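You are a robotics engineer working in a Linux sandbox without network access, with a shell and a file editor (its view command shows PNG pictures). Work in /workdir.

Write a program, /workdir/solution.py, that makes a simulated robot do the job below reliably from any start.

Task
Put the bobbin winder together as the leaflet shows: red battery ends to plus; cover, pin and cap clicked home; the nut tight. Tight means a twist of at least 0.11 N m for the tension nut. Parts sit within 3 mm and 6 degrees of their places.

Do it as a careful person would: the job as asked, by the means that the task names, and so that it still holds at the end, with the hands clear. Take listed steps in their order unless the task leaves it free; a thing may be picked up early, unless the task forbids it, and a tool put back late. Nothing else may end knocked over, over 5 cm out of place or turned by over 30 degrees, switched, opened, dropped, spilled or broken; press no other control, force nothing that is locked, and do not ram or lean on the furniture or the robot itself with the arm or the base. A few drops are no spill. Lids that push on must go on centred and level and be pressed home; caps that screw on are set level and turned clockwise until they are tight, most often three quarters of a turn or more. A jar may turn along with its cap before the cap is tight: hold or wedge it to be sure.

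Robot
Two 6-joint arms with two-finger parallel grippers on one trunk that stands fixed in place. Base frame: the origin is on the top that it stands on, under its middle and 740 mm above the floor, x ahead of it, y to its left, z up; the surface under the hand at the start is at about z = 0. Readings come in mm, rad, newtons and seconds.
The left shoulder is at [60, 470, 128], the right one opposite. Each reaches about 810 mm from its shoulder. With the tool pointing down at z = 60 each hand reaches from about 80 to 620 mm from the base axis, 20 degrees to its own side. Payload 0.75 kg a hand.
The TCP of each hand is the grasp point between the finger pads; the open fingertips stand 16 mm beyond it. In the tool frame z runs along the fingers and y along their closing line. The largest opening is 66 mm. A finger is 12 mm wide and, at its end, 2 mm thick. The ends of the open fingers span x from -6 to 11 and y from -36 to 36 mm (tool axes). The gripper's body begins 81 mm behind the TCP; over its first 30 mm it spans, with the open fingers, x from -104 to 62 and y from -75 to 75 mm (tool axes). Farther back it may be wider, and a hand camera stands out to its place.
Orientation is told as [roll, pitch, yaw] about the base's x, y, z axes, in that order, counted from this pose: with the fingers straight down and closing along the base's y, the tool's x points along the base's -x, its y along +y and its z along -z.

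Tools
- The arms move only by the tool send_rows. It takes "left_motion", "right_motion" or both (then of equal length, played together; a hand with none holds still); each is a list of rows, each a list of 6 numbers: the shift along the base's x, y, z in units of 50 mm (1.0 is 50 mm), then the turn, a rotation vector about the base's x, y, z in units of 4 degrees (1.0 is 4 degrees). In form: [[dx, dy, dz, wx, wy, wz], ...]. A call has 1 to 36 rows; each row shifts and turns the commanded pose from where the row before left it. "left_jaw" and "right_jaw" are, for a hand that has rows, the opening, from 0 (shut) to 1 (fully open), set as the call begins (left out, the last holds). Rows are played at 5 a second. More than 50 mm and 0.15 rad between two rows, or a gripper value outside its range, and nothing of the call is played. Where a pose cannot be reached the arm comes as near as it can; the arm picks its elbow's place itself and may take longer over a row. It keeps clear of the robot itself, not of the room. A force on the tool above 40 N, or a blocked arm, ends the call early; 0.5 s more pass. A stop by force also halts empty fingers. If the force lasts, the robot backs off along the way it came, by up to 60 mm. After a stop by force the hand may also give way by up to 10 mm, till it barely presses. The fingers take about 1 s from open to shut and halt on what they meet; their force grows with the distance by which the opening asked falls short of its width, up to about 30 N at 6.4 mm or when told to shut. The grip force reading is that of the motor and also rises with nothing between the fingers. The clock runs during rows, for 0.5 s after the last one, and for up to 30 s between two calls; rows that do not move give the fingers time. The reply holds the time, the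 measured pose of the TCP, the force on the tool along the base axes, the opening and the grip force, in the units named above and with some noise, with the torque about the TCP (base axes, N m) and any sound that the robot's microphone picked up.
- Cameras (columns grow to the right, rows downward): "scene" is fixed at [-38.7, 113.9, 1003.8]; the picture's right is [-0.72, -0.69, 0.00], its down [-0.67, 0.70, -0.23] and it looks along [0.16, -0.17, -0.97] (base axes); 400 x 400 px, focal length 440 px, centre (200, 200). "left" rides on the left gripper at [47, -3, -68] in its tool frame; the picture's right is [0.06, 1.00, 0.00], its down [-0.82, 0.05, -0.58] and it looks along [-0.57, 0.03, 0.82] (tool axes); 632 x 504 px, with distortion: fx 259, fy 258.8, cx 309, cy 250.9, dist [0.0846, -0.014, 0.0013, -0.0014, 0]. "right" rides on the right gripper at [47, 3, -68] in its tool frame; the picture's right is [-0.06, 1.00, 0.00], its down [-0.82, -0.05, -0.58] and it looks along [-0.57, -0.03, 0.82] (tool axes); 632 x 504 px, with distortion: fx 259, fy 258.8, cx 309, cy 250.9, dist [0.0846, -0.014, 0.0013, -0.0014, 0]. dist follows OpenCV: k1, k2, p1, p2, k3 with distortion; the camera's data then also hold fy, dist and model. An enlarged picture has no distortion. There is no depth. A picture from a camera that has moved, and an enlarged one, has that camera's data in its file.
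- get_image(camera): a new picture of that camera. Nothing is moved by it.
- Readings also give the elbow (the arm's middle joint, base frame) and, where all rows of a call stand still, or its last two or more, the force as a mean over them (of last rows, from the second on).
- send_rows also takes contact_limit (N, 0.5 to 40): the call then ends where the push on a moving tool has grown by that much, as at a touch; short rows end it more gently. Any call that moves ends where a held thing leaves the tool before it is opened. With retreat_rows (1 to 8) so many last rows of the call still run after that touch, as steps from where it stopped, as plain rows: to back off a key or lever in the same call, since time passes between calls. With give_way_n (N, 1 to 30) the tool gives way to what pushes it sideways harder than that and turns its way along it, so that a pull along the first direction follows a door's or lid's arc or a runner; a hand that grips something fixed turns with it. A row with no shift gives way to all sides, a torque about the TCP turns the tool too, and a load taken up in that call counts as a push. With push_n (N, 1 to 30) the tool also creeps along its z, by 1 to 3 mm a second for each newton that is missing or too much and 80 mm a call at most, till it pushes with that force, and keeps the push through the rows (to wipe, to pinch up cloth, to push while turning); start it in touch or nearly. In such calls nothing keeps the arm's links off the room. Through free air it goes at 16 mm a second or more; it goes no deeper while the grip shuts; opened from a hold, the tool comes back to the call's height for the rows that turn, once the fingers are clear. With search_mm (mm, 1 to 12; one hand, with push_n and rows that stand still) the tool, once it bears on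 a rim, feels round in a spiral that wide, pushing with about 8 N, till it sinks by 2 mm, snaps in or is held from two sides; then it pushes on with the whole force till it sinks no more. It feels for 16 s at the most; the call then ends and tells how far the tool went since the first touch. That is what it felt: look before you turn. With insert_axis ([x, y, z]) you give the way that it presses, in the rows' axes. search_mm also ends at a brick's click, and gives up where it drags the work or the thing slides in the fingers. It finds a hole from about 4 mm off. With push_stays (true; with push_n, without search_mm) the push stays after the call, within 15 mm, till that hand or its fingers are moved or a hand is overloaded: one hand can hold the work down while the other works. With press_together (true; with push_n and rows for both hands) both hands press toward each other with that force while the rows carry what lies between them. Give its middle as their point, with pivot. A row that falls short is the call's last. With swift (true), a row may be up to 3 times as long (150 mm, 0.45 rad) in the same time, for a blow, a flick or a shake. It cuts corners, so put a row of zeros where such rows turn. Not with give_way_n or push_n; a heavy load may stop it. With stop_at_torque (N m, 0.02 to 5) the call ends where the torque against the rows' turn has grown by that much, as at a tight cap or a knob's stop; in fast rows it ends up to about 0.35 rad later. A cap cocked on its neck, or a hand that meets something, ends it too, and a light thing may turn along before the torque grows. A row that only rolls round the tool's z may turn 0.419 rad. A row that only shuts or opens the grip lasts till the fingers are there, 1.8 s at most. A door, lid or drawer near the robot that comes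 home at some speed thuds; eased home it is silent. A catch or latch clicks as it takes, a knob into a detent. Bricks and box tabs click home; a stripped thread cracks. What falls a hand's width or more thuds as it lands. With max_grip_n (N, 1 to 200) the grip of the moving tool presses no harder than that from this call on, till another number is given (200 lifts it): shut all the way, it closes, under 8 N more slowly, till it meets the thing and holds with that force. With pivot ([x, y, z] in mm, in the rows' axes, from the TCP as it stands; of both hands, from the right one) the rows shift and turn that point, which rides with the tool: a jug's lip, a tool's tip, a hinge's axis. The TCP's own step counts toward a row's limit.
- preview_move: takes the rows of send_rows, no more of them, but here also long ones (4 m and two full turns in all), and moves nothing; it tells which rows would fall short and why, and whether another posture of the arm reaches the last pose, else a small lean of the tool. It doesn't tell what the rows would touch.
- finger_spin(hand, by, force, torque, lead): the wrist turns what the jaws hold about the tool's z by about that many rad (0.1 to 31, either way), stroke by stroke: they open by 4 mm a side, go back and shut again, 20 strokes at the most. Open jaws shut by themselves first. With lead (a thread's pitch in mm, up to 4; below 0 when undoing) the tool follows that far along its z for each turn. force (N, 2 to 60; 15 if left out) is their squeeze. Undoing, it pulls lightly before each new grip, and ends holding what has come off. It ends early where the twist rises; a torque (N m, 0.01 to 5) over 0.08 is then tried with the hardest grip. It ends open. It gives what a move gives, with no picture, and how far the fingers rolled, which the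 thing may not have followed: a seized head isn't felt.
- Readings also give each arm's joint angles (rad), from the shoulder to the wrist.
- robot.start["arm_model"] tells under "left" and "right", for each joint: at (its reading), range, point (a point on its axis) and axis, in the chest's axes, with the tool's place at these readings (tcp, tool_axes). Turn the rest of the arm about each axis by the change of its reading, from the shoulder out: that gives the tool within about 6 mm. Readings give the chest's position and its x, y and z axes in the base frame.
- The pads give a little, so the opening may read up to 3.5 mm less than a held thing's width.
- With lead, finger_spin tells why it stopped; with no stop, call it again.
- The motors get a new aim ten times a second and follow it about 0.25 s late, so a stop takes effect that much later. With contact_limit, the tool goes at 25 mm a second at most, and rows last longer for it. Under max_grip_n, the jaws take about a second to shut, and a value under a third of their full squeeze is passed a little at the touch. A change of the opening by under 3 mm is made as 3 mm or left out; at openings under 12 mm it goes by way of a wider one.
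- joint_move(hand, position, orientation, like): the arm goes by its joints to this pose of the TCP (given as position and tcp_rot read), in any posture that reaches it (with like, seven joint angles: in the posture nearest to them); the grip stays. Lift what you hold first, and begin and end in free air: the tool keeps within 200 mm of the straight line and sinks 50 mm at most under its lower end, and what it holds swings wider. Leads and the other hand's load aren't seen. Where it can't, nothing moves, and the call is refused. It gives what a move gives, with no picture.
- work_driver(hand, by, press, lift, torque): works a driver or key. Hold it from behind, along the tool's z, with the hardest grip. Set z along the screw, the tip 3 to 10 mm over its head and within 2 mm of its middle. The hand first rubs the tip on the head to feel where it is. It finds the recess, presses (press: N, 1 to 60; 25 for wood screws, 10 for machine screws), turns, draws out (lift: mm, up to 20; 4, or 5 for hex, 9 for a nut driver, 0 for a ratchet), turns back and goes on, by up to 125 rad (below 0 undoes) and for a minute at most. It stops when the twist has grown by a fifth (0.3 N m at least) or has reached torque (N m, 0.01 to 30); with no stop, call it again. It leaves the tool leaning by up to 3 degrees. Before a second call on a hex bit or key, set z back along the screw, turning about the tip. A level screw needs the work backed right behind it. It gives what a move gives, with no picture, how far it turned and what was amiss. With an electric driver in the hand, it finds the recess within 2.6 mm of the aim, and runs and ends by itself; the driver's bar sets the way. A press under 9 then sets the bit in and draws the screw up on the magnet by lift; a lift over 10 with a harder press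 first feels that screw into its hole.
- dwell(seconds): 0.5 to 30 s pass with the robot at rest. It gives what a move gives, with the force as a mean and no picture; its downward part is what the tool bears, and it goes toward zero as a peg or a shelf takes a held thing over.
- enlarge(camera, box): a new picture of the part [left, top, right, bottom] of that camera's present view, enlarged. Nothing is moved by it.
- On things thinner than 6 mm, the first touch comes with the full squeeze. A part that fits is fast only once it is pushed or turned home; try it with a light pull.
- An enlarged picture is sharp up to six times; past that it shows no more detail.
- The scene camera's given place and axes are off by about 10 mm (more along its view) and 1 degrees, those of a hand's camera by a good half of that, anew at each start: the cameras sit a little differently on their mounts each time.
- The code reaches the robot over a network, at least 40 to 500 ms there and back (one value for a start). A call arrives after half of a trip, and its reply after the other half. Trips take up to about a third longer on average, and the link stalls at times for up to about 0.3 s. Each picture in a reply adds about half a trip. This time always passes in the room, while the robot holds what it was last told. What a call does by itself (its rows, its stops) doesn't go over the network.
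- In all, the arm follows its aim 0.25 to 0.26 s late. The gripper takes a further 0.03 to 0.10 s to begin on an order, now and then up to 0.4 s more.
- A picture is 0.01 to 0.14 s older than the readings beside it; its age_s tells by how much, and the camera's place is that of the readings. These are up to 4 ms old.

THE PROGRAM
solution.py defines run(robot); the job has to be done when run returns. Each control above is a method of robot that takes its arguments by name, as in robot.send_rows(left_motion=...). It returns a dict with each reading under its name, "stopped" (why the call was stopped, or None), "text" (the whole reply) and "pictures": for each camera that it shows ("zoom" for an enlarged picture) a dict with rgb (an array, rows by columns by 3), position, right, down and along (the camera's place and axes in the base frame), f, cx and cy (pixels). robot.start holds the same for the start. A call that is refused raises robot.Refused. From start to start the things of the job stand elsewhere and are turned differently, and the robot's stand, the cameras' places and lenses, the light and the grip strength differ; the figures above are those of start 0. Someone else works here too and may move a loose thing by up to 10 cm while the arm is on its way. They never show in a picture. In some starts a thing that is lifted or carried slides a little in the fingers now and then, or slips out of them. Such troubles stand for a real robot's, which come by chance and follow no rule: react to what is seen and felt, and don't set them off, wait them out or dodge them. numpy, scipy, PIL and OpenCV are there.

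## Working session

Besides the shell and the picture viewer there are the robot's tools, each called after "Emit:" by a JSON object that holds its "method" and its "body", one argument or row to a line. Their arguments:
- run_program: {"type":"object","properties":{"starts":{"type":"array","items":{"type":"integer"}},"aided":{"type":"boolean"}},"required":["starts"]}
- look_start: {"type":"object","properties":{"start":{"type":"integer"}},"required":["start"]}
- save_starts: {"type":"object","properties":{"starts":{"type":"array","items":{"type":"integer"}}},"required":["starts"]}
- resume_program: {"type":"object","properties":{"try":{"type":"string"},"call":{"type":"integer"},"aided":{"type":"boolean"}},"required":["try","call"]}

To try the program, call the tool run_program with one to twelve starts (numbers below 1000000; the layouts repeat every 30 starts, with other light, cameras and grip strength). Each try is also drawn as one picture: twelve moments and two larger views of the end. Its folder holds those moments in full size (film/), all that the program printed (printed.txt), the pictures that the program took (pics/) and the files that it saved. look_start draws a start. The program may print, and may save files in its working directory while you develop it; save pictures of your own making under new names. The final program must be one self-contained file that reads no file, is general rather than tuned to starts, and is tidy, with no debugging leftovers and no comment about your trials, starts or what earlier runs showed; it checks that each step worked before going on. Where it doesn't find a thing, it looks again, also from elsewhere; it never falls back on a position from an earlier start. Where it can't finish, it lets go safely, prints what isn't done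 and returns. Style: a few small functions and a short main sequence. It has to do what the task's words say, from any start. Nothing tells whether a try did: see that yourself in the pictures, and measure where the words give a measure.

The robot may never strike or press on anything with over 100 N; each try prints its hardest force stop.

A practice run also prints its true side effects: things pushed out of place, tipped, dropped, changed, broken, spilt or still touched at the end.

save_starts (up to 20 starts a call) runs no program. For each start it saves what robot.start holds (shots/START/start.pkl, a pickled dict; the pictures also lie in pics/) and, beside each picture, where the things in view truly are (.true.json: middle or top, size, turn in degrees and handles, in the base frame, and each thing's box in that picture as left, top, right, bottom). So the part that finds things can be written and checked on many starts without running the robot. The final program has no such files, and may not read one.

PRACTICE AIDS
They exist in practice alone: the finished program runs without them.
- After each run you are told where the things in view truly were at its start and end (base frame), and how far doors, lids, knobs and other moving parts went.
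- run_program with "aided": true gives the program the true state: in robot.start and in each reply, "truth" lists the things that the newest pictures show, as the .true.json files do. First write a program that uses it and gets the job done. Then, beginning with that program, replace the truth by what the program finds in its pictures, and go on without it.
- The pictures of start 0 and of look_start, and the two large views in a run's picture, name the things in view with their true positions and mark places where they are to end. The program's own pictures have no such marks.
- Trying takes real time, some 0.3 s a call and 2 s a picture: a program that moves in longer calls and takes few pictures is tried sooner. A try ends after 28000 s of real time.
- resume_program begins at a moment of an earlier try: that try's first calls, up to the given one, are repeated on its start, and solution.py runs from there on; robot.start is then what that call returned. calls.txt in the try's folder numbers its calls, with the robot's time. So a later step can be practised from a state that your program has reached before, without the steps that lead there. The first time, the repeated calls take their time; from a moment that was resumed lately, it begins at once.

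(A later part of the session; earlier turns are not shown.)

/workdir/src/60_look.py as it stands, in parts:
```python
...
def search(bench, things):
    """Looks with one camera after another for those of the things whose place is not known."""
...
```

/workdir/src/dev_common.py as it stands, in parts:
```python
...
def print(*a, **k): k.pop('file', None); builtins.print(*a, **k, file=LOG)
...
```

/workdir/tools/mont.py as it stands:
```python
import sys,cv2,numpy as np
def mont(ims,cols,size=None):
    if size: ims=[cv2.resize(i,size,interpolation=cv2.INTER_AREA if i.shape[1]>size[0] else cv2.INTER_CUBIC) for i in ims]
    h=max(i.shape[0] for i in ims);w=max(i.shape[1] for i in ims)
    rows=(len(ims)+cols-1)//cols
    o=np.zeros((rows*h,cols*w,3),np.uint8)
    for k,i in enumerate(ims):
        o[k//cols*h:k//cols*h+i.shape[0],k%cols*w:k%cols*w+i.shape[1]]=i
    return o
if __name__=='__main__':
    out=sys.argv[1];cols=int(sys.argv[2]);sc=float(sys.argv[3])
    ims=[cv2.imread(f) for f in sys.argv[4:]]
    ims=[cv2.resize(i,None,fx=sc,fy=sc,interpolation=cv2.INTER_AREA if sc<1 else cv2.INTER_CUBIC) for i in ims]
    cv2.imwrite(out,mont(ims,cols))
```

```bash
cd /workdir && for s in 32 34; do echo "=== $s"; grep -n -B7 -A7 "^SETBACK" runs/028_start$s/log.txt | grep -v "was stopped\|stroke" | cut -c1-330 | head -110; done
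```

```text
=== 32
290-    ! l 1555 841 ['stopped in row 2 (left hand): the torque grew by the amount asked; the commanded pose is now the measured one']
293-   tighten [0.11 0.11 0.13 0.17 0.19 0.2  0.22 0.28] 27.2
294-  [094] measure l nut q=0.72 at (227.3,166.1,67.6) tilt 3.1 d=(-2.1,-0.8,0,-2.1,-2.3,0)
295-   seat off [-2.13 -0.78  0.05]
296-  [095] measure_body l  q=0.91 at (261.3,172.2,-0.1) tilt 0.1 d=(0.2,-0.1,0.2,0,0,-0.1)
297-install nut  t=1576 cpu=112 call=858
298--- advance bobbin call 858 t=1576
--
312-    lower l (0.3,1.1,16.6|2) (0.7,-1.3,2.8|2) (0.3,-0.5,0.5|2) (0.3,-0.3,0.1|13)
313-    width 24.1 25.2 27.0
314--- advance bobbin call 892 t=1658
315-    width 24.1 25.2 27.0
316-    loose 0.74 [-0.69  0.22  0.23]
317-  [099] measure_held l bobbin q=0.74 at (252.6,91,101.1) tilt 0.3 d=(-0.7,0.2,0.2,-0.1,-0.1,0)
318-  [100] measure_body l  q=0.60 at (263.2,172.4,-0.9) tilt 0.3 d=(0.2,0,-0.3,-0.1,-0.1,0)
319:SETBACK the body is not where it was
320-Trying again: the body is not where it was.
321-search_large scene [('body', [263.0, 171.0, 0.0])] t=1679 cpu=127 call=902
322--- advance bobbin call 902 t=1679
323-    width 24.1 25.2 27.1
324-    loose 0.84 [1.48 0.19 0.14]
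325-  [101] measure_held l bobbin q=0.84 at (256.2,87.3,102.6) tilt 0.4 d=(1.5,0.2,3.1,0,0.1,0)
326-  [102] measure_body l  q=0.86 at (260.9,172.1,0.3) tilt 0.2 d=(0,0,-0.1,0.1,-0.1,0)
=== 34
115-    lower l (-0.1,-0.2,18.1|1) (-0.0,0.0,15.4|2) (0.3,-0.4,13.7|2) (-0.2,-0.1,12.4|1) (0.2,0.0,11.5|2) (0.1,-0.1,9.3|5) (0.1,-0.1,8.8|6)
116-    lower l (0.5,0.2,18.7|2) (0.5,0.3,15.5|3) (0.9,0.0,13.5|3) (0.4,0.4,12.4|2) (0.6,0.2,11.0|2) (0.2,0.3,9.3|2) (0.5,-0.2,8.3|5) (0.5,-0.2,6.6|13)
117-    lower l (0.7,-0.5,18.3|2) (0.2,0.3,15.6|3) (-0.1,0.9,13.3|3) (0.0,0.6,12.3|2) (0.2,0.3,11.3|2) (0.3,0.4,10.0|2) (0.4,0.3,8.8|7)
118-    lower l (0.8,-0.8,18.5|3) (0.1,0.6,14.7|3) (0.1,0.9,13.5|2) (0.3,0.5,12.5|3) (0.3,0.4,11.0|2) (0.6,0.4,9.4|2) (0.6,0.4,9.0|6) (0.4,0.2,7.9|16)
119-    lower l (0.8,-0.1,19.0|2) (0.4,0.3,15.3|2) (0.5,0.5,13.7|2) (0.6,0.5,12.0|3) (0.7,0.4,10.9|3) (0.2,0.6,9.4|2) (0.8,0.2,7.9|5) (1.0,0.4,6.4|6) (1.3,0.5,4.5|14)
120-    lower l (1.6,-0.0,18.6|3) (1.1,0.2,15.1|2) (0.7,0.8,13.6|3) (0.9,0.5,12.4|2) (0.6,1.1,10.7|3) (0.6,0.8,10.6|7)
121-    lower l (1.7,-0.1,18.3|2) (1.0,-0.1,14.7|2) (0.9,0.2,13.8|1) (0.7,0.1,12.5|2) (0.8,0.5,11.0|3) (1.1,0.0,10.0|7)
122:SETBACK the cover does not go into its seat
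123-Trying again: the cover does not go into its seat.
124--- advance cover call 374 t=555
125-    width 27.8 28.6 22.4
126-    loose 0.98 [-2.92 -1.26  1.2 ]
127-  [054] measure_held l cover q=0.98 at (246.3,190.4,92.2) tilt 5.2 d=(-3,-1.4,10.2,0,-5.4,0.2)
128-  [055] measure_body l  q=0.94 at (219.5,140.6,0.4) tilt 0.6 d=(0,-0.1,0,0,0,0.1)
129-    lower l (0.4,0.5,17.8|2) (0.1,0.3,15.1|2) (0.3,0.3,13.8|2) (0.2,0.2,11.9|1) (0.2,-0.0,10.8|2) (-0.0,-0.3,10.4|4) (-0.2,-0.5,7.6|3) (0.1,-0.5,5.3|2) (-0.4,-0.4,2.6|5) (-0.1,-0.9,1.5|7) (-0.0,-0.9,1.1|13)
--
197-    lower l (0.1,0.7,81.5|2) (0.1,0.2,77.2|4) (0.5,-0.7,77.2|9)
198-    lower l (0.7,0.5,79.6|2) (0.5,0.2,77.0|3) (0.1,0.1,76.9|6)
199-    lower l (-0.4,0.1,80.9|2) (-0.1,-0.0,77.4|3) (0.1,-0.7,77.1|6)
200-    lower l (0.4,0.1,81.2|2) (-0.5,0.3,77.6|3) (-0.5,-0.4,77.1|5) (-0.6,-1.2,77.0|8)
201-    lower l (0.6,1.3,81.0|2) (0.0,-0.5,77.2|2) (0.1,-1.8,76.9|8)
202-    lower l (0.2,0.0,79.1|-1) (-0.0,0.4,77.1|1) (0.5,-0.7,77.0|6)
203-    lower l (-0.3,0.8,80.3|2) (0.0,0.1,77.9|2) (0.1,-0.7,77.2|7)
204:SETBACK the spool does not go into its seat
205-Trying again: the spool does not go into its seat.
206--- advance spool call 616 t=910
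207-    width 36.8 37 22.2
208-    loose 0.61 [-0.88 -0.9   0.05]
209-  [073] measure_held l spool q=0.61 at (142.1,122.4,173.6) tilt 0.7 d=(-0.9,-0.9,0,-0.3,-0.1,0)
210-  [074] measure_body l  q=0.94 at (219.1,140.4,-0.9) tilt 0.4 d=(-0.1,0.1,0.1,-0.1,0,0)
211-    lower l (-0.3,0.5,81.4|3) (0.1,-0.4,77.5|2) (0.1,-0.6,77.3|10)
212-    lower l (0.1,-0.3,80.8|3) (0.0,0.5,78.2|2) (-0.0,0.0,77.2|7)
213-    lower l (0.3,0.1,79.2|1) (0.0,-0.6,77.4|8)
214-    lower l (0.7,-0.7,80.9|3) (-0.1,-0.5,77.4|8)
215-    lower l (0.3,0.3,80.3|1) (0.4,0.1,77.4|5) (0.5,-0.4,77.3|9)
216-    lower l (0.1,0.0,81.5|2) (0.4,0.1,77.5|6)
217-    lower l (0.7,0.1,80.1|2) (0.8,0.0,77.6|8)
218:SETBACK the spool does not go into its seat
219-Trying again: the spool does not go into its seat.
220--- advance spool call 683 t=1001
221-    width 36.8 37 22.3
222-    loose 0.64 [-1.61 -0.48  0.02]
223-  [075] measure_held l spool q=0.65 at (241,0.7,37.9) tilt 0.5 d=(-0.6,-0.2,-0.2,-0.4,0.1,0)
224-    lower l (0.0,0.4,11.9|2) (0.2,0.6,4.2|2) (0.2,0.2,2.1|5) (0.4,-0.2,2.0|9)
225-set_down left  t=1018 cpu=97 call=693
--
236-    lower l (0.2,0.3,80.6|2) (0.1,0.9,77.3|6)
237-    lower l (-0.1,0.3,80.3|2) (0.0,-0.5,77.5|2) (0.3,-1.5,77.4|11)
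238-    lower l (0.1,0.5,80.9|3) (0.3,0.4,77.5|5) (0.7,-0.7,77.2|9)
239-    lower l (0.2,0.2,81.0|3) (-0.1,0.2,77.3|4) (0.2,-0.5,77.0|9)
240-    lower l (0.3,-0.0,80.3|2) (0.2,0.3,77.3|6)
241-    lower l (-0.0,0.1,78.6|0) (0.4,-0.6,77.1|6)
242-    lower l (-0.2,0.7,80.5|2) (0.4,-0.3,77.3|5) (0.5,-0.9,77.3|8)
243:SETBACK the spool does not go into its seat
244-Trying again: the spool does not go into its seat.
245--- advance spool call 761 t=1112
246-    width 36.8 37 22.9
247-    loose 0.6 [-0.69 -1.39  0.19]
248-  [079] measure_held l spool q=0.60 at (141.9,122.4,172.6) tilt 0.7 d=(-0.7,-1.4,0.2,-0.4,-0.3,0)
249-  [080] measure_body l  q=0.98 at (219.2,140.3,-0.7) tilt 0.3 d=(0.2,0,0.3,-0.1,0,0)
250-    lower l (0.2,0.4,81.1|2) (0.2,0.4,77.5|6) (0.6,-0.6,77.4|10)
251-    lower l (-0.1,0.3,81.4|2) (0.1,0.1,78.0|2) (0.1,-0.4,77.6|8)
252-    lower l (0.6,-0.1,81.8|2) (0.4,0.1,77.5|7)
253-    lower l (0.1,-0.4,81.1|2) (0.1,-0.2,77.3|5) (0.0,-0.8,77.3|9)
254-    lower l (0.7,-0.3,80.9|3) (0.7,0.2,77.9|2) (0.6,-0.6,77.3|8)
255-    lower l (1.2,-0.2,81.5|2) (1.1,0.2,77.8|2) (0.6,-1.0,77.3|8)
256-    lower l (0.8,-0.7,80.8|2) (0.3,-0.9,77.6|8)
257:SETBACK the spool does not go into its seat
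258-Trying again: the spool does not go into its seat.
259--- advance spool call 825 t=1196
260-    width 36.8 37 22.9
261-    loose 0.67 [-2.34 -1.8   0.01]
262-  [081] measure_held l spool q=0.67 at (243.3,4,38.5) tilt 1.8 d=(-2.4,-1.8,3,-1,1.1,0.1)
263-    lower l (0.5,0.1,11.8|3) (0.2,0.8,3.8|2) (0.3,0.0,2.4|7)
264-set_down left  t=1212 cpu=101 call=834
--
329-  [096] measure l second disc q=0.72 at (221.3,-137.6,16) tilt 0.0 d=(-0.3,0.7,0,0,0,0)
330-    lower l (-0.4,1.1,8.5|2) (0.3,-0.1,1.2|1) (0.1,0.2,-1.0|3)
331-    width 23.8 25 22.8
332--- advance second disc call 1053 t=1517
333-    width 23.8 25 23.0
334-    loose 0.23 [ 3.01  0.6  -2.59]
335-  [097] measure_held l second disc q=0.23 at (226.7,104.2,120.3) tilt 1.4 d=(3,0.6,-2.6,-0.1,0.7,0)
336:SETBACK the second disc sits badly in the hand
337-Trying again: the second disc sits badly in the hand.
338--- advance second disc call 1057 t=1526
339-    width 23.8 25 22.6
340-    loose 0.28 [-1.08 -0.54 -2.24]
341-  [098] measure_held l second disc q=0.28 at (227,109,121.5) tilt 0.6 d=(-1.1,-0.6,0.8,0.1,0,0)
342:SETBACK the second disc sits badly in the hand
343-Trying again: the second disc sits badly in the hand.
344--- advance second disc call 1061 t=1533
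345-    width 23.8 25 23.3
346-    loose 0.34 [ 1.64  0.5  -1.77]
347-  [099] measure_held l second disc q=0.34 at (291.6,-1.5,37.9) tilt 0.8 d=(1.6,0.5,-1.8,0,0.7,0)
348-    lower l (0.2,1.3,12.0|2) (0.8,0.3,4.1|2) (0.6,-0.3,3.4|8)
349-set_down left  t=1548 cpu=113 call=1070
--
418-    ! l 1862 1259 ['stopped in row 3 (left hand): the torque grew by the amount asked; the commanded pose is now the measured one']
421-   tighten [0.16 0.12 0.17 0.12 0.16 0.16 0.2  0.17 0.28 0.26] 32.9
422-  [115] measure l nut q=0.80 at (224.8,108.3,68.4) tilt 1.3 d=(-2.3,-1.7,0.1,1.3,-0.1,0)
423-   seat off [-2.31 -1.68  0.06]
424-  [116] measure_body l  q=0.60 at (215.6,143.5,-2.3) tilt 0.2 d=(-0.3,-0.1,-0.6,0.1,0,-0.1)
425-install nut  t=1880 cpu=125 call=1278
426--- advance bobbin call 1278 t=1880
```

```bash
cd /workdir && sed -n '160,196p;226,235p;264,285p' runs/028_start34/log.txt | cut -c1-300; cd runs/028_start34; python ../../tools/mont.py /tmp/m.png 3 0.75 f073.jpg f074.jpg f054.jpg f055.jpg f097.jpg f098.jpg
```

```text
    lower l (0.1,-0.1,32.4|2) (0.4,0.9,1.9|2) (0.5,0.4,0.0|2)
    width 6.2 7.4 28.4
-- advance pin call 471 t=713
    width 6.2 7.4 28.1
    loose 0.79 [-0.14  0.13 -5.82]
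  [063] measure_held l pin q=0.82 at (140.6,122.4,88.5) tilt 0.8 d=(-0.1,0.1,0,0,0.3,0)
  [064] measure_body l  q=0.93 at (219.7,140.7,-0.3) tilt 0.2 d=(-0.2,-0.1,-0.1,-0.3,-0.1,0)
    lower l (-0.3,0.7,18.7|2) (0.0,0.2,15.4|2) (0.2,0.0,13.2|2) (0.3,-0.1,12.7|2) (-0.1,-0.2,10.7|2) (-0.2,-0.1,9.4|5) (-0.0,-0.1,8.8|6) (0.0,-0.3,6.0|6) (0.4,-1.4,5.0|9)
    ! l 737 490 ['heard: snap']
    press 8 [-0.09  0.77 -0.62] [0.1, -1.2, 10.7]
  [065] measure l pin q=0.86 at (141,121.4,35.5) tilt 0.2 d=(-0.3,0,0,0,0,0)
   seat off [-0.26 -0.03  0.03]
install pin  t=741 cpu=92 call=493
-- advance rest call 493 t=741
take fit left rest 7.6 lean 30 t=741 cpu=92
  [066] measure l rest q=0.54 at (286.7,-151.3,15.4) tilt 0.0 d=(-0.4,0.5,0.4,0,0,0)
    lower l (0.5,1.0,11.5|2) (0.7,0.8,1.9|2) (0.4,0.9,-0.1|2)
    width 44.8 46 22.3
-- advance rest call 503 t=757
    width 44.8 46 22.0
    loose 0.86 [-1.75  0.    1.5 ]
  [067] measure_held l rest q=0.86 at (141.9,124.5,173.5) tilt 0.3 d=(-1.8,0,1.5,0,-0.1,0)
  [068] measure_body l  q=0.87 at (220.1,141.6,-1.1) tilt 0.8 d=(0,0.3,0.5,0.4,0.1,-0.3)
    lower l (0.0,0.2,87.4|3) (0.3,-0.0,84.2|3) (0.1,0.3,83.1|3) (0.2,0.1,82.4|4) (0.2,-0.1,81.7|4) (0.2,0.4,78.8|2) (0.2,0.3,75.4|3) (0.4,0.1,68.5|2) (0.3,-0.2,61.5|3) (0.3,-0.0,54.7|4) (0.5,0.1,46.9|2) (0.5,-0.2,40.0|3) (0.6,-0.4,33.0|1) (0.4,-0.4,25.9|3) (0.8,-1.2,18.9|2) (0.4,-0.8,12.2|2) (0.5,-0
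  [069] measure l rest q=0.96 at (141.4,120.8,49.2) tilt 0.8 d=(1.2,-0.4,0.2,0,0,0)
   seat off [ 1.15 -0.37  0.18]
install rest  t=799 cpu=94 call=535
-- advance spool call 535 t=799
take fit left spool 3.0 lean 10 t=799 cpu=94
  [070] measure l spool q=0.47 at (240,2.8,0.5) tilt 0.0 d=(-2,3.1,0.5,0,0,0)
    lower l (0.5,0.4,24.4|2) (0.3,0.6,2.3|3) (0.5,0.4,0.3|2)
    width 36.8 37 22.3
-- advance spool call 547 t=819
    width 36.8 37 22.2
    loose 0.61 [-0.72 -0.33  0.92]
  [071] measure_held l spool q=0.62 at (141.8,122.4,171.8) tilt 0.7 d=(-0.2,-0.2,0.6,0.4,-1.2,-0.1)
  [072] measure_body l  q=0.93 at (219.2,140.8,-1) tilt 0.5 d=(-0.1,0,0.1,-0.2,0.1,0)
-- advance spool call 693 t=1018
take fit left spool 3.4 lean 10 t=1018 cpu=98
  [076] measure l spool q=0.60 at (241.9,0.5,0.8) tilt 0.1 d=(-0.8,-0.1,0.8,0,0,0)
    lower l (0.4,0.2,24.4|3) (0.9,0.1,2.5|2) (0.5,0.7,0.2|3)
    width 36.8 37 23.2
-- advance spool call 703 t=1033
    width 36.8 37 22.3
    loose 0.64 [-0.27 -0.93  1.24]
  [077] measure_held l spool q=0.64 at (141.3,122.1,173.8) tilt 0.7 d=(-0.3,-0.9,1.2,0,-0.5,0)
  [078] measure_body l  q=0.95 at (219.1,140.6,-0.7) tilt 0.3 d=(0,0,0.1,-0.1,0,0)
set_down left  t=1212 cpu=101 call=834
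-- advance spool call 834 t=1212
take fit left spool 4.0 lean 10 t=1212 cpu=101
  [082] measure l spool q=0.84 at (242.2,1,0.8) tilt 0.0 d=(-0.6,-0.8,0.8,0,0,0)
    lower l (-0.1,-0.2,24.3|2) (0.1,0.5,2.4|2) (0.5,0.8,0.1|2)
    width 37.0 37 22.6
-- advance spool call 843 t=1225
    width 37.0 37 22.8
    loose 0.76 [ 0.66 -0.08  1.  ]
  [083] measure_held l spool q=0.77 at (142.5,121.6,173.8) tilt 0.7 d=(0.6,0,0.9,0.1,-0.4,0)
  [084] measure_body l  q=0.98 at (219.3,140,-0.2) tilt 0.3 d=(-0.3,0,0.2,0,0,0)
    lower l (0.3,0.4,81.2|2) (0.1,0.5,77.7|2) (-0.1,0.4,77.1|9)
    lower l (0.2,0.5,81.8|3) (0.4,0.1,77.4|2) (0.2,-0.5,77.1|8)
    lower l (0.1,0.3,81.0|3) (0.1,0.2,77.7|3) (0.3,-0.2,77.2|8)
    lower l (0.2,0.4,80.9|2) (0.1,0.3,77.2|3) (0.4,-0.3,76.2|2) (0.4,-0.3,75.9|2) (0.1,-0.4,73.4|3) (0.1,-0.1,71.5|2) (-0.2,0.1,69.0|2) (-0.1,0.3,62.3|2) (0.5,-0.6,55.1|2) (0.7,-0.2,47.3|3) (0.5,-0.1,40.5|2) (0.5,0.1,33.9|2) (0.7,0.3,25.7|2) (0.5,0.4,18.5|2) (0.9,-0.1,11.7|3) (1.0,0.1,8.9|3) (1.1,0.
  [085] measure l spool q=0.85 at (140.2,119.9,56.9) tilt 0.2 d=(-0.3,-1.1,0.1,0,0,0)
   seat off [-0.31 -1.15  0.14]
install spool  t=1302 cpu=102 call=900
-- advance cap call 900 t=1302
take relay right cap 1.5 lean 1 t=1302 cpu=103
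  [086] measure r cap q=0.95 at (274.8,-246.2,10.1) tilt 1.0 d=(-0.1,1.1,3.8,0.1,0.3,0)
    lower r (-0.2,0.4,14.7|3) (0.0,0.4,2.8|2) (-0.2,0.3,0.8|2)
```

View /tmp/m.png

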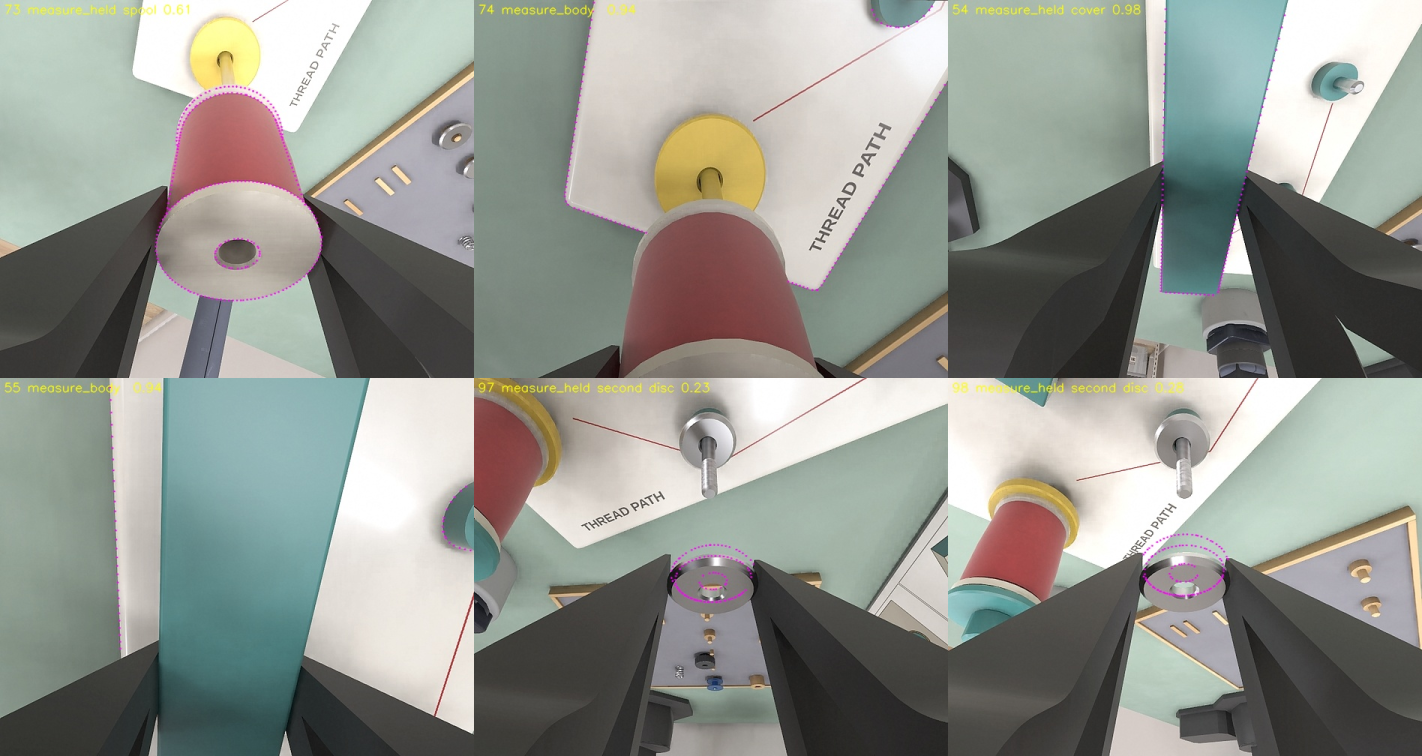

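```bash
cd /workdir && cat > tools/stat.py <<'E'
import sys,re,glob,collections,numpy as np
pr=collections.defaultdict(list); q=collections.defaultdict(list); off=collections.defaultdict(list); qb=[]; qs=collections.defaultdict(list); qt=collections.defaultdict(list)
for f in sorted(sum([glob.glob(f'/workdir/runs/{r}_start*/log.txt') for r in sys.argv[1:]],[])):
    held=None; n=None; last=None
    for l in open(f):
        m=re.search(r'measure_held (\w) (.*) q=([\d.]+)',l)
        if m: held=m[2]; q[held].append(float(m[3])); n=None
        m=re.search(r'measure_body l  q=([\d.]+)',l)
        if m: n=0; qb.append(float(m[1]))
        if l.startswith('    lower') and n is not None: n+=1
        m=re.search(r'measure ([lr]) (.*) q=([\d.]+)',l)
        if m:
            if n: pr[held].append(n); qs[held].append(float(m[3]))
            else: qt[m[2]].append(float(m[3]))
            n=None
        if l.startswith('SETBACK') and 'does not go' in l and n: pr[held].append(-n); n=None
        if 'seat off' in l: off[held].append([float(x) for x in re.findall(r'-?[\d.]+',l)])
for k in pr:
    o=np.array(off[k]); print(f'{k:15s} probes',*pr[k],'| held q',*np.sort(q[k])[:4],'med',np.median(q[k]).round(2),'| take q',*np.sort(qt[k])[:3],'| seat q',*np.sort(qs[k])[:3],'| off max',np.abs(o).max(0))
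print('body q',np.sort(qb)[:14])
E
python tools/stat.py 028; for s in 35 36 38 40; do echo "=== $s"; grep -n -B4 -A6 "^SETBACK" runs/028_start$s/log.txt | grep -v "was stopped\|stroke\|Trying\|width" | cut -c1-200 | grep -v "stopped in\|tighten\|nut" | head -32; done
```

```text
first battery   probes 1 1 1 1 1 1 1 1 1 1 1 1 | held q 0.72 0.79 0.81 0.81 med 0.94 | take q 0.53 0.71 0.76 | seat q 0.82 0.84 0.86 | off max [0.84 0.84 0.23]
second battery  probes 1 1 1 1 1 2 -1 1 1 1 1 1 1 | held q 0.67 0.88 0.88 0.88 med 0.92 | take q 0.7 0.76 0.8 | seat q 0.83 0.83 0.87 | off max [1.07 1.04 0.12]
cover           probes 1 1 1 5 5 -7 1 1 5 3 1 1 2 1 | held q 0.73 0.83 0.84 0.86 med 0.92 | take q 0.0 0.23 0.36 | seat q 0.68 0.89 0.94 | off max [0.75 0.7  0.14]
pin             probes 1 1 1 1 1 1 1 1 1 1 1 | held q 0.6 0.72 0.74 0.78 med 0.89 | take q 0.0 0.09 0.33 | seat q 0.46 0.58 0.67 | off max [2.19 0.84 0.05]
rest            probes 1 1 1 1 1 1 1 1 1 1 1 | held q 0.07 0.09 0.09 0.75 med 0.88 | take q 0.39 0.45 0.53 | seat q 0.93 0.96 0.96 | off max [1.16 1.31 0.29]
spool           probes 1 1 1 -7 -7 -7 -7 4 1 1 1 1 1 1 1 | held q 0.6 0.61 0.62 0.64 med 0.71 | take q 0.44 0.45 0.47 | seat q 0.59 0.63 0.67 | off max [1.08 1.41 0.28]
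cap             probes 1 1 1 6 1 1 1 1 1 1 1 | held q 0.51 0.69 0.75 0.75 med 0.78 | take q 0.03 0.03 0.05 | seat q 0.86 0.87 0.87 | off max [1.59 1.08 1.19]
first disc      probes 1 1 1 1 1 1 1 1 1 1 1 | held q 0.27 0.29 0.6 0.72 med 0.9 | take q 0.66 0.69 0.75 | seat q 0.7 0.85 0.86 | off max [0.78 1.03 0.12]
second disc     probes 4 3 1 1 1 1 1 1 4 1 1 | held q 0.23 0.28 0.34 0.61 med 0.9 | take q 0.55 0.57 0.6 | seat q 0.72 0.83 0.83 | off max [1.75 1.16 0.14]
spring          probes 3 3 1 1 1 1 1 1 1 3 1 | held q 0.6 0.62 0.7 0.7 med 0.73 | take q 0.0 0.0 0.02 | seat q 0.62 0.65 0.69 | off max [1.67 3.5  0.01]
nut             probes 1 1 1 1 1 1 1 1 1 1 1 | held q 0.73 0.74 0.75 0.77 med 0.85 | take q 0.05 0.59 0.6 | seat q 0.72 0.72 0.72 | off max [2.54 3.59 0.2 ]
bobbin          probes 1 1 1 1 1 1 1 1 1 1 1 | held q 0.69 0.74 0.76 0.8 med 0.84 | take q 0.58 0.67 0.71 | seat q 0.88 0.94 0.94 | off max [0.71 0.72 0.19]
=== 35
134--- advance rest call 337 t=556
136-    loose 0.09 [-0.92  0.56  0.18]
137-  [055] measure_held l rest q=0.09 at (320.1,294.2,173.4) tilt 0.0 d=(-0.9,0.6,0.2,0,0,0)
138:SETBACK the rest sits badly in the hand
140--- advance rest call 341 t=566
142-    loose 0.07 [-0.43  0.18 -3.72]
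143-  [056] measure_held l rest q=0.07 at (318.4,291.1,169.1) tilt 0.1 d=(-0.4,0.2,-0.7,0,0,0)
144:SETBACK the rest sits badly in the hand
146--- advance rest call 345 t=571
148-    loose 0.09 [ 0.18 -0.54  0.46]
149-  [057] measure_held l rest q=0.09 at (363,34.6,40.3) tilt 0.3 d=(0.2,-0.5,0.5,0,0,0)
150-    lower l (-1.3,0.8,10.2|1) (-1.3,0.8,3.5|7) (-1.2,0.7,3.6|8) (-1.2,0.6,3.6|8) (-0.5,-0.9,3.4|11)
--
200--- advance first disc call 482 t=789
202-    loose 0.29 [-1.66  0.05  2.45]
203-  [071] measure_held l first disc q=0.29 at (274.1,216.6,125.7) tilt 0.5 d=(-1.7,0,2.5,-0.1,-0.2,0)
204:SETBACK the first disc sits badly in the hand
206--- advance first disc call 486 t=798
208-    loose 0.27 [-0.13 -0.02 -0.32]
209-  [072] measure_held l first disc q=0.27 at (274.7,215.8,123.1) tilt 0.5 d=(-0.1,0,-0.3,0,-0.1,0)
210:SETBACK the first disc sits badly in the hand
212--- advance first disc call 490 t=806
214-    loose 0.88 [-0.63  0.16  2.71]
215-  [073] measure_held l first disc q=0.88 at (278.6,48.1,42.7) tilt 0.3 d=(-0.6,0.2,2.7,-0.6,0.1,0)
216-    lower l (-0.0,-0.3,11.8|2) (-0.2,0.7,4.6|2) (-0.3,0.5,1.8|8)
--
305-   seat off [-2.46 -3.28 -0.03]
306-  [094] measure_body l  q=0.78 at (308.2,213.9,-0.5) tilt 0.0 d=(-0.1,0.2,0,0.1,0,-0.1)
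=== 36
57-    loose 1.0 [-2.7  -0.9   3.23]
58-  [036] measure_held l second battery q=1.00 at (259.9,39,88.7) tilt 1.3 d=(-2.7,-0.9,3.2,0,1.3,-0.1)
59-  [037] measure_body l  q=0.91 at (228.8,106.1,-0.1) tilt 0.2 d=(0.1,0,0,0,0,0)
60-    lower l (-0.3,-0.1,17.3|2) (-0.5,0.0,13.1|2) (-0.3,0.0,11.0|2) (-0.4,0.1,10.1|2) (-0.6,0.4,8.9|3) (-0.6,0.2,7.2|3) (-0.5,-0.6,4.9|3) (-0.2,-0.5,1.9|3) (0.4,-0.4,0.2|4) (0.4,-0.3,-1.1|4) (0.6,-0
61:SETBACK the second battery does not go into its seat
63--- advance second battery call 156 t=272
65-    loose 0.99 [-1.78 -1.62  3.15]
66-  [038] measure_held l second battery q=0.99 at (259.6,38.6,89) tilt 5.9 d=(-1.8,-1.6,3.1,0.1,2.2,0.1)
67-  [039] measure_body l  q=0.88 at (228.3,106.1,0.3) tilt 0.2 d=(0,0,0,0,0,0)
--
295-   seat off [ 0.38 -2.44  0.12]
296-  [092] measure_body l  q=0.64 at (228.4,106.6,-0.2) tilt 0.3 d=(0,0,0,0,0,0)
=== 38
236-set_down right  t=878 cpu=88 call=568
237--- advance spring call 568 t=878
238-take relay right spring 2.5 lean 0 t=878 cpu=90
239-  [082] measure r spring q=0.02 at (206.4,-194.3,8) tilt 0.0 d=(11.6,-2.5,0,0,0,0)
240:SETBACK the spring is not where it was
242-  [083] measure s spring q=0.09 at (217.3,-140.3,8) tilt 0.0 d=(-1.9,-5.2,0,0,0,0)
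243-  [084] measure s spring q=0.69 at (127.4,-153.4,8) tilt 0.0 d=(-0.1,0.1,0,0,0,0)
244-search_small scene [('spring', [127.0, -153.0, 8.0])] t=897 cpu=94 call=596
245--- advance spring call 596 t=897
246-take fit left spring 10.1 lean 30 t=897 cpu=95
247-  [085] measure l spring q=0.00 at (132.5,-164.4,8) tilt 0.0 d=(5.1,-11,0,0,0,0)
248:SETBACK the spring is not where it was
250-  [086] measure s spring q=0.09 at (217.4,-140.3,8) tilt 0.0 d=(-1.9,-5.2,0,0,0,0)
251-  [087] measure s spring q=0.76 at (131.3,-159.6,8) tilt 0.0 d=(-0.7,1.1,0,0,0,0)
252-search_small scene [('spring', [131.0, -160.0, 8.0])] t=921 cpu=99 call=624
253--- advance spring call 624 t=921
254-take fit left spring 11.0 lean 30 t=921 cpu=99
255-  [088] measure l spring q=0.00 at (119.3,-147.6,8) tilt 0.0 d=(-12,12,0,0,0,0)
256:SETBACK the spring is not where it was
258-  [089] measure s spring q=0.09 at (217.3,-140.3,8) tilt 0.0 d=(-1.8,-5.2,0,0,0,0)
259-  [090] measure s spring q=0.73 at (180.9,-124.4,8) tilt 0.0 d=(2.5,-3.4,0,0,0,0)
260-search_small scene [('spring', [181.0, -124.0, 8.0])] t=943 cpu=103 call=652
261--- advance spring call 652 t=943
262-take fit left spring 6.9 lean 20 t=943 cpu=103
--
298-   seat off [-2.47 -0.23  0.16]
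299-  [099] measure_body l  q=0.95 at (194.9,208.2,0.4) tilt 0.1 d=(-0.1,0,0.1,0.1,0.1,0)
=== 40
41--- advance first battery call 101 t=154
43-    loose 0.81 [-1.1   0.3   4.51]
44-  [032] measure_held l first battery q=0.81 at (235.9,203,90.6) tilt 2.2 d=(-1.1,0.3,4.5,0,2.1,-0.3)
45:SETBACK the first battery sits badly in the hand
47--- advance first battery call 105 t=166
49-    loose 0.81 [-0.87  0.14  4.59]
50-  [033] measure_held l first battery q=0.81 at (236,202,92) tilt 2.2 d=(-0.9,0.1,4.6,0,2,-0.2)
51:SETBACK the first battery sits badly in the hand
53--- advance first battery call 109 t=173
55-    loose 0.95 [-0.42  0.29  4.03]
56-  [034] measure_held l first battery q=0.95 at (279.6,33.2,45.9) tilt 1.5 d=(-0.4,0.2,13,0,1.6,-0.3)
57-    lower l (-0.4,0.1,12.4|2) (-0.3,-0.2,3.6|2) (-0.4,0.3,-0.0|2) (-0.6,0.8,-3.1|3) (-0.2,0.4,-3.2|11)
--
296-   seat off [-0.76  1.72 -0.03]
297-  [092] measure_body l  q=0.90 at (250.7,166.7,0.4) tilt 0.2 d=(0,0,0.1,-0.1,-0.1,0)Traceback (most recent call last):
  File "/workdir/tools/stat.py", line 19, in <module>
    o=np.array(off[k]); print(f'{k:15s} probes',*pr[k],'| held q',*np.sort(q[k])[:4],'med',np.median(q[k]).round(2),'| take q',*np.sort(qt[k])[:3],'| seat q',*np.sort(qs[k])[:3],'| off max',np.abs(o).max(0))
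                                ^^^^^^^
TypeError: unsupported format string passed to NoneType.__format__
```

```bash
cd /workdir/runs && python ../tools/mont.py /tmp/m.png 3 0.75 028_start35/f055.jpg 028_start35/f057.jpg 028_start35/f071.jpg 028_start38/f084.jpg 028_start38/f085.jpg 028_start40/f032.jpg; sed -n '36,46p' 028_start40/log.txt | cut -c1-200; sed -n '124,160p' 028_start35/log.txt | cut -c1-200; grep -n "measure [lr] cover q=0.[0-4]" 028*/log.txt | cut -c1-160
```

```text
-- advance first battery call 90 t=106
take fit left first battery 2.4 lean 0 t=106 cpu=41
  [031] measure l first battery q=0.86 at (254.4,-53.4,8) tilt 0.0 d=(0.5,-0.4,0,0,0,-0.2)
    lower l (-0.5,1.3,11.7|2) (0.2,-0.1,0.2|1)
    width 13.1 14 21.4
-- advance first battery call 101 t=154
    width 13.1 14 21.1
    loose 0.81 [-1.1   0.3   4.51]
  [032] measure_held l first battery q=0.81 at (235.9,203,90.6) tilt 2.2 d=(-1.1,0.3,4.5,0,2.1,-0.3)
SETBACK the first battery sits badly in the hand
Trying again: the first battery sits badly in the hand.
    ! l 534 325 ['heard: snap']
    press 8 [-0.31 -0.07 -0.34] [1.6, -1.8, 12.4]
  [053] measure l pin q=0.88 at (319.6,293.3,35.8) tilt 0.1 d=(-1.7,0.1,0,-0.1,0,0)
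   seat off [-1.7   0.14  0.02]
install pin  t=539 cpu=56 call=328
-- advance rest call 328 t=539
take fit left rest 7.9 lean 30 t=539 cpu=56
  [054] measure l rest q=0.39 at (394.5,-126.9,15) tilt 0.0 d=(1.7,0.4,0,0,0,0)
    lower l (-0.3,1.1,11.1|2) (-0.3,0.9,-1.9|1)
    width 44.6 46 23.4
-- advance rest call 337 t=556
    width 44.6 46 23.4
    loose 0.09 [-0.92  0.56  0.18]
  [055] measure_held l rest q=0.09 at (320.1,294.2,173.4) tilt 0.0 d=(-0.9,0.6,0.2,0,0,0)
SETBACK the rest sits badly in the hand
Trying again: the rest sits badly in the hand.
-- advance rest call 341 t=566
    width 44.6 46 23.2
    loose 0.07 [-0.43  0.18 -3.72]
  [056] measure_held l rest q=0.07 at (318.4,291.1,169.1) tilt 0.1 d=(-0.4,0.2,-0.7,0,0,0)
SETBACK the rest sits badly in the hand
Trying again: the rest sits badly in the hand.
-- advance rest call 345 t=571
    width 44.6 46 22.9
    loose 0.09 [ 0.18 -0.54  0.46]
  [057] measure_held l rest q=0.09 at (363,34.6,40.3) tilt 0.3 d=(0.2,-0.5,0.5,0,0,0)
    lower l (-1.3,0.8,10.2|1) (-1.3,0.8,3.5|7) (-1.2,0.7,3.6|8) (-1.2,0.6,3.6|8) (-0.5,-0.9,3.4|11)
set_down left  t=591 cpu=59 call=356
-- advance rest call 356 t=591
take fit left rest 2.6 lean 0 t=591 cpu=59
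  [058] measure l rest q=0.55 at (361.9,35.4,0.1) tilt 0.0 d=(0.5,-0.2,0.1,0,0,0)
    lower l (-0.2,0.8,12.2|2) (0.4,-0.1,1.9|8)
    width 44.9 46 23.4
-- advance rest call 364 t=605
    width 44.6 46 24.0
    loose 0.96 [-3.34 -0.09  2.14]
  [059] measure_held l rest q=0.96 at (320.1,295.6,174.4) tilt 0.5 d=(-3.3,-0.1,2.1,0.2,0.4,0)
028_start31/log.txt:42:  [033] measure l cover q=0.00 at (187.1,-313.1,8) tilt 0.0 d=(23,-3.1,0,0,0,0)
028_start31/log.txt:45:  [034] measure l cover q=0.23 at (207.8,-274.1,8) tilt 0.0 d=(-16,17.8,0,0,0,0.1)
028_start31/log.txt:89:  [046] measure r cover q=0.36 at (200.5,-288.7,8) tilt 0.0 d=(-23.1,-20,0,0,0,-1)
```

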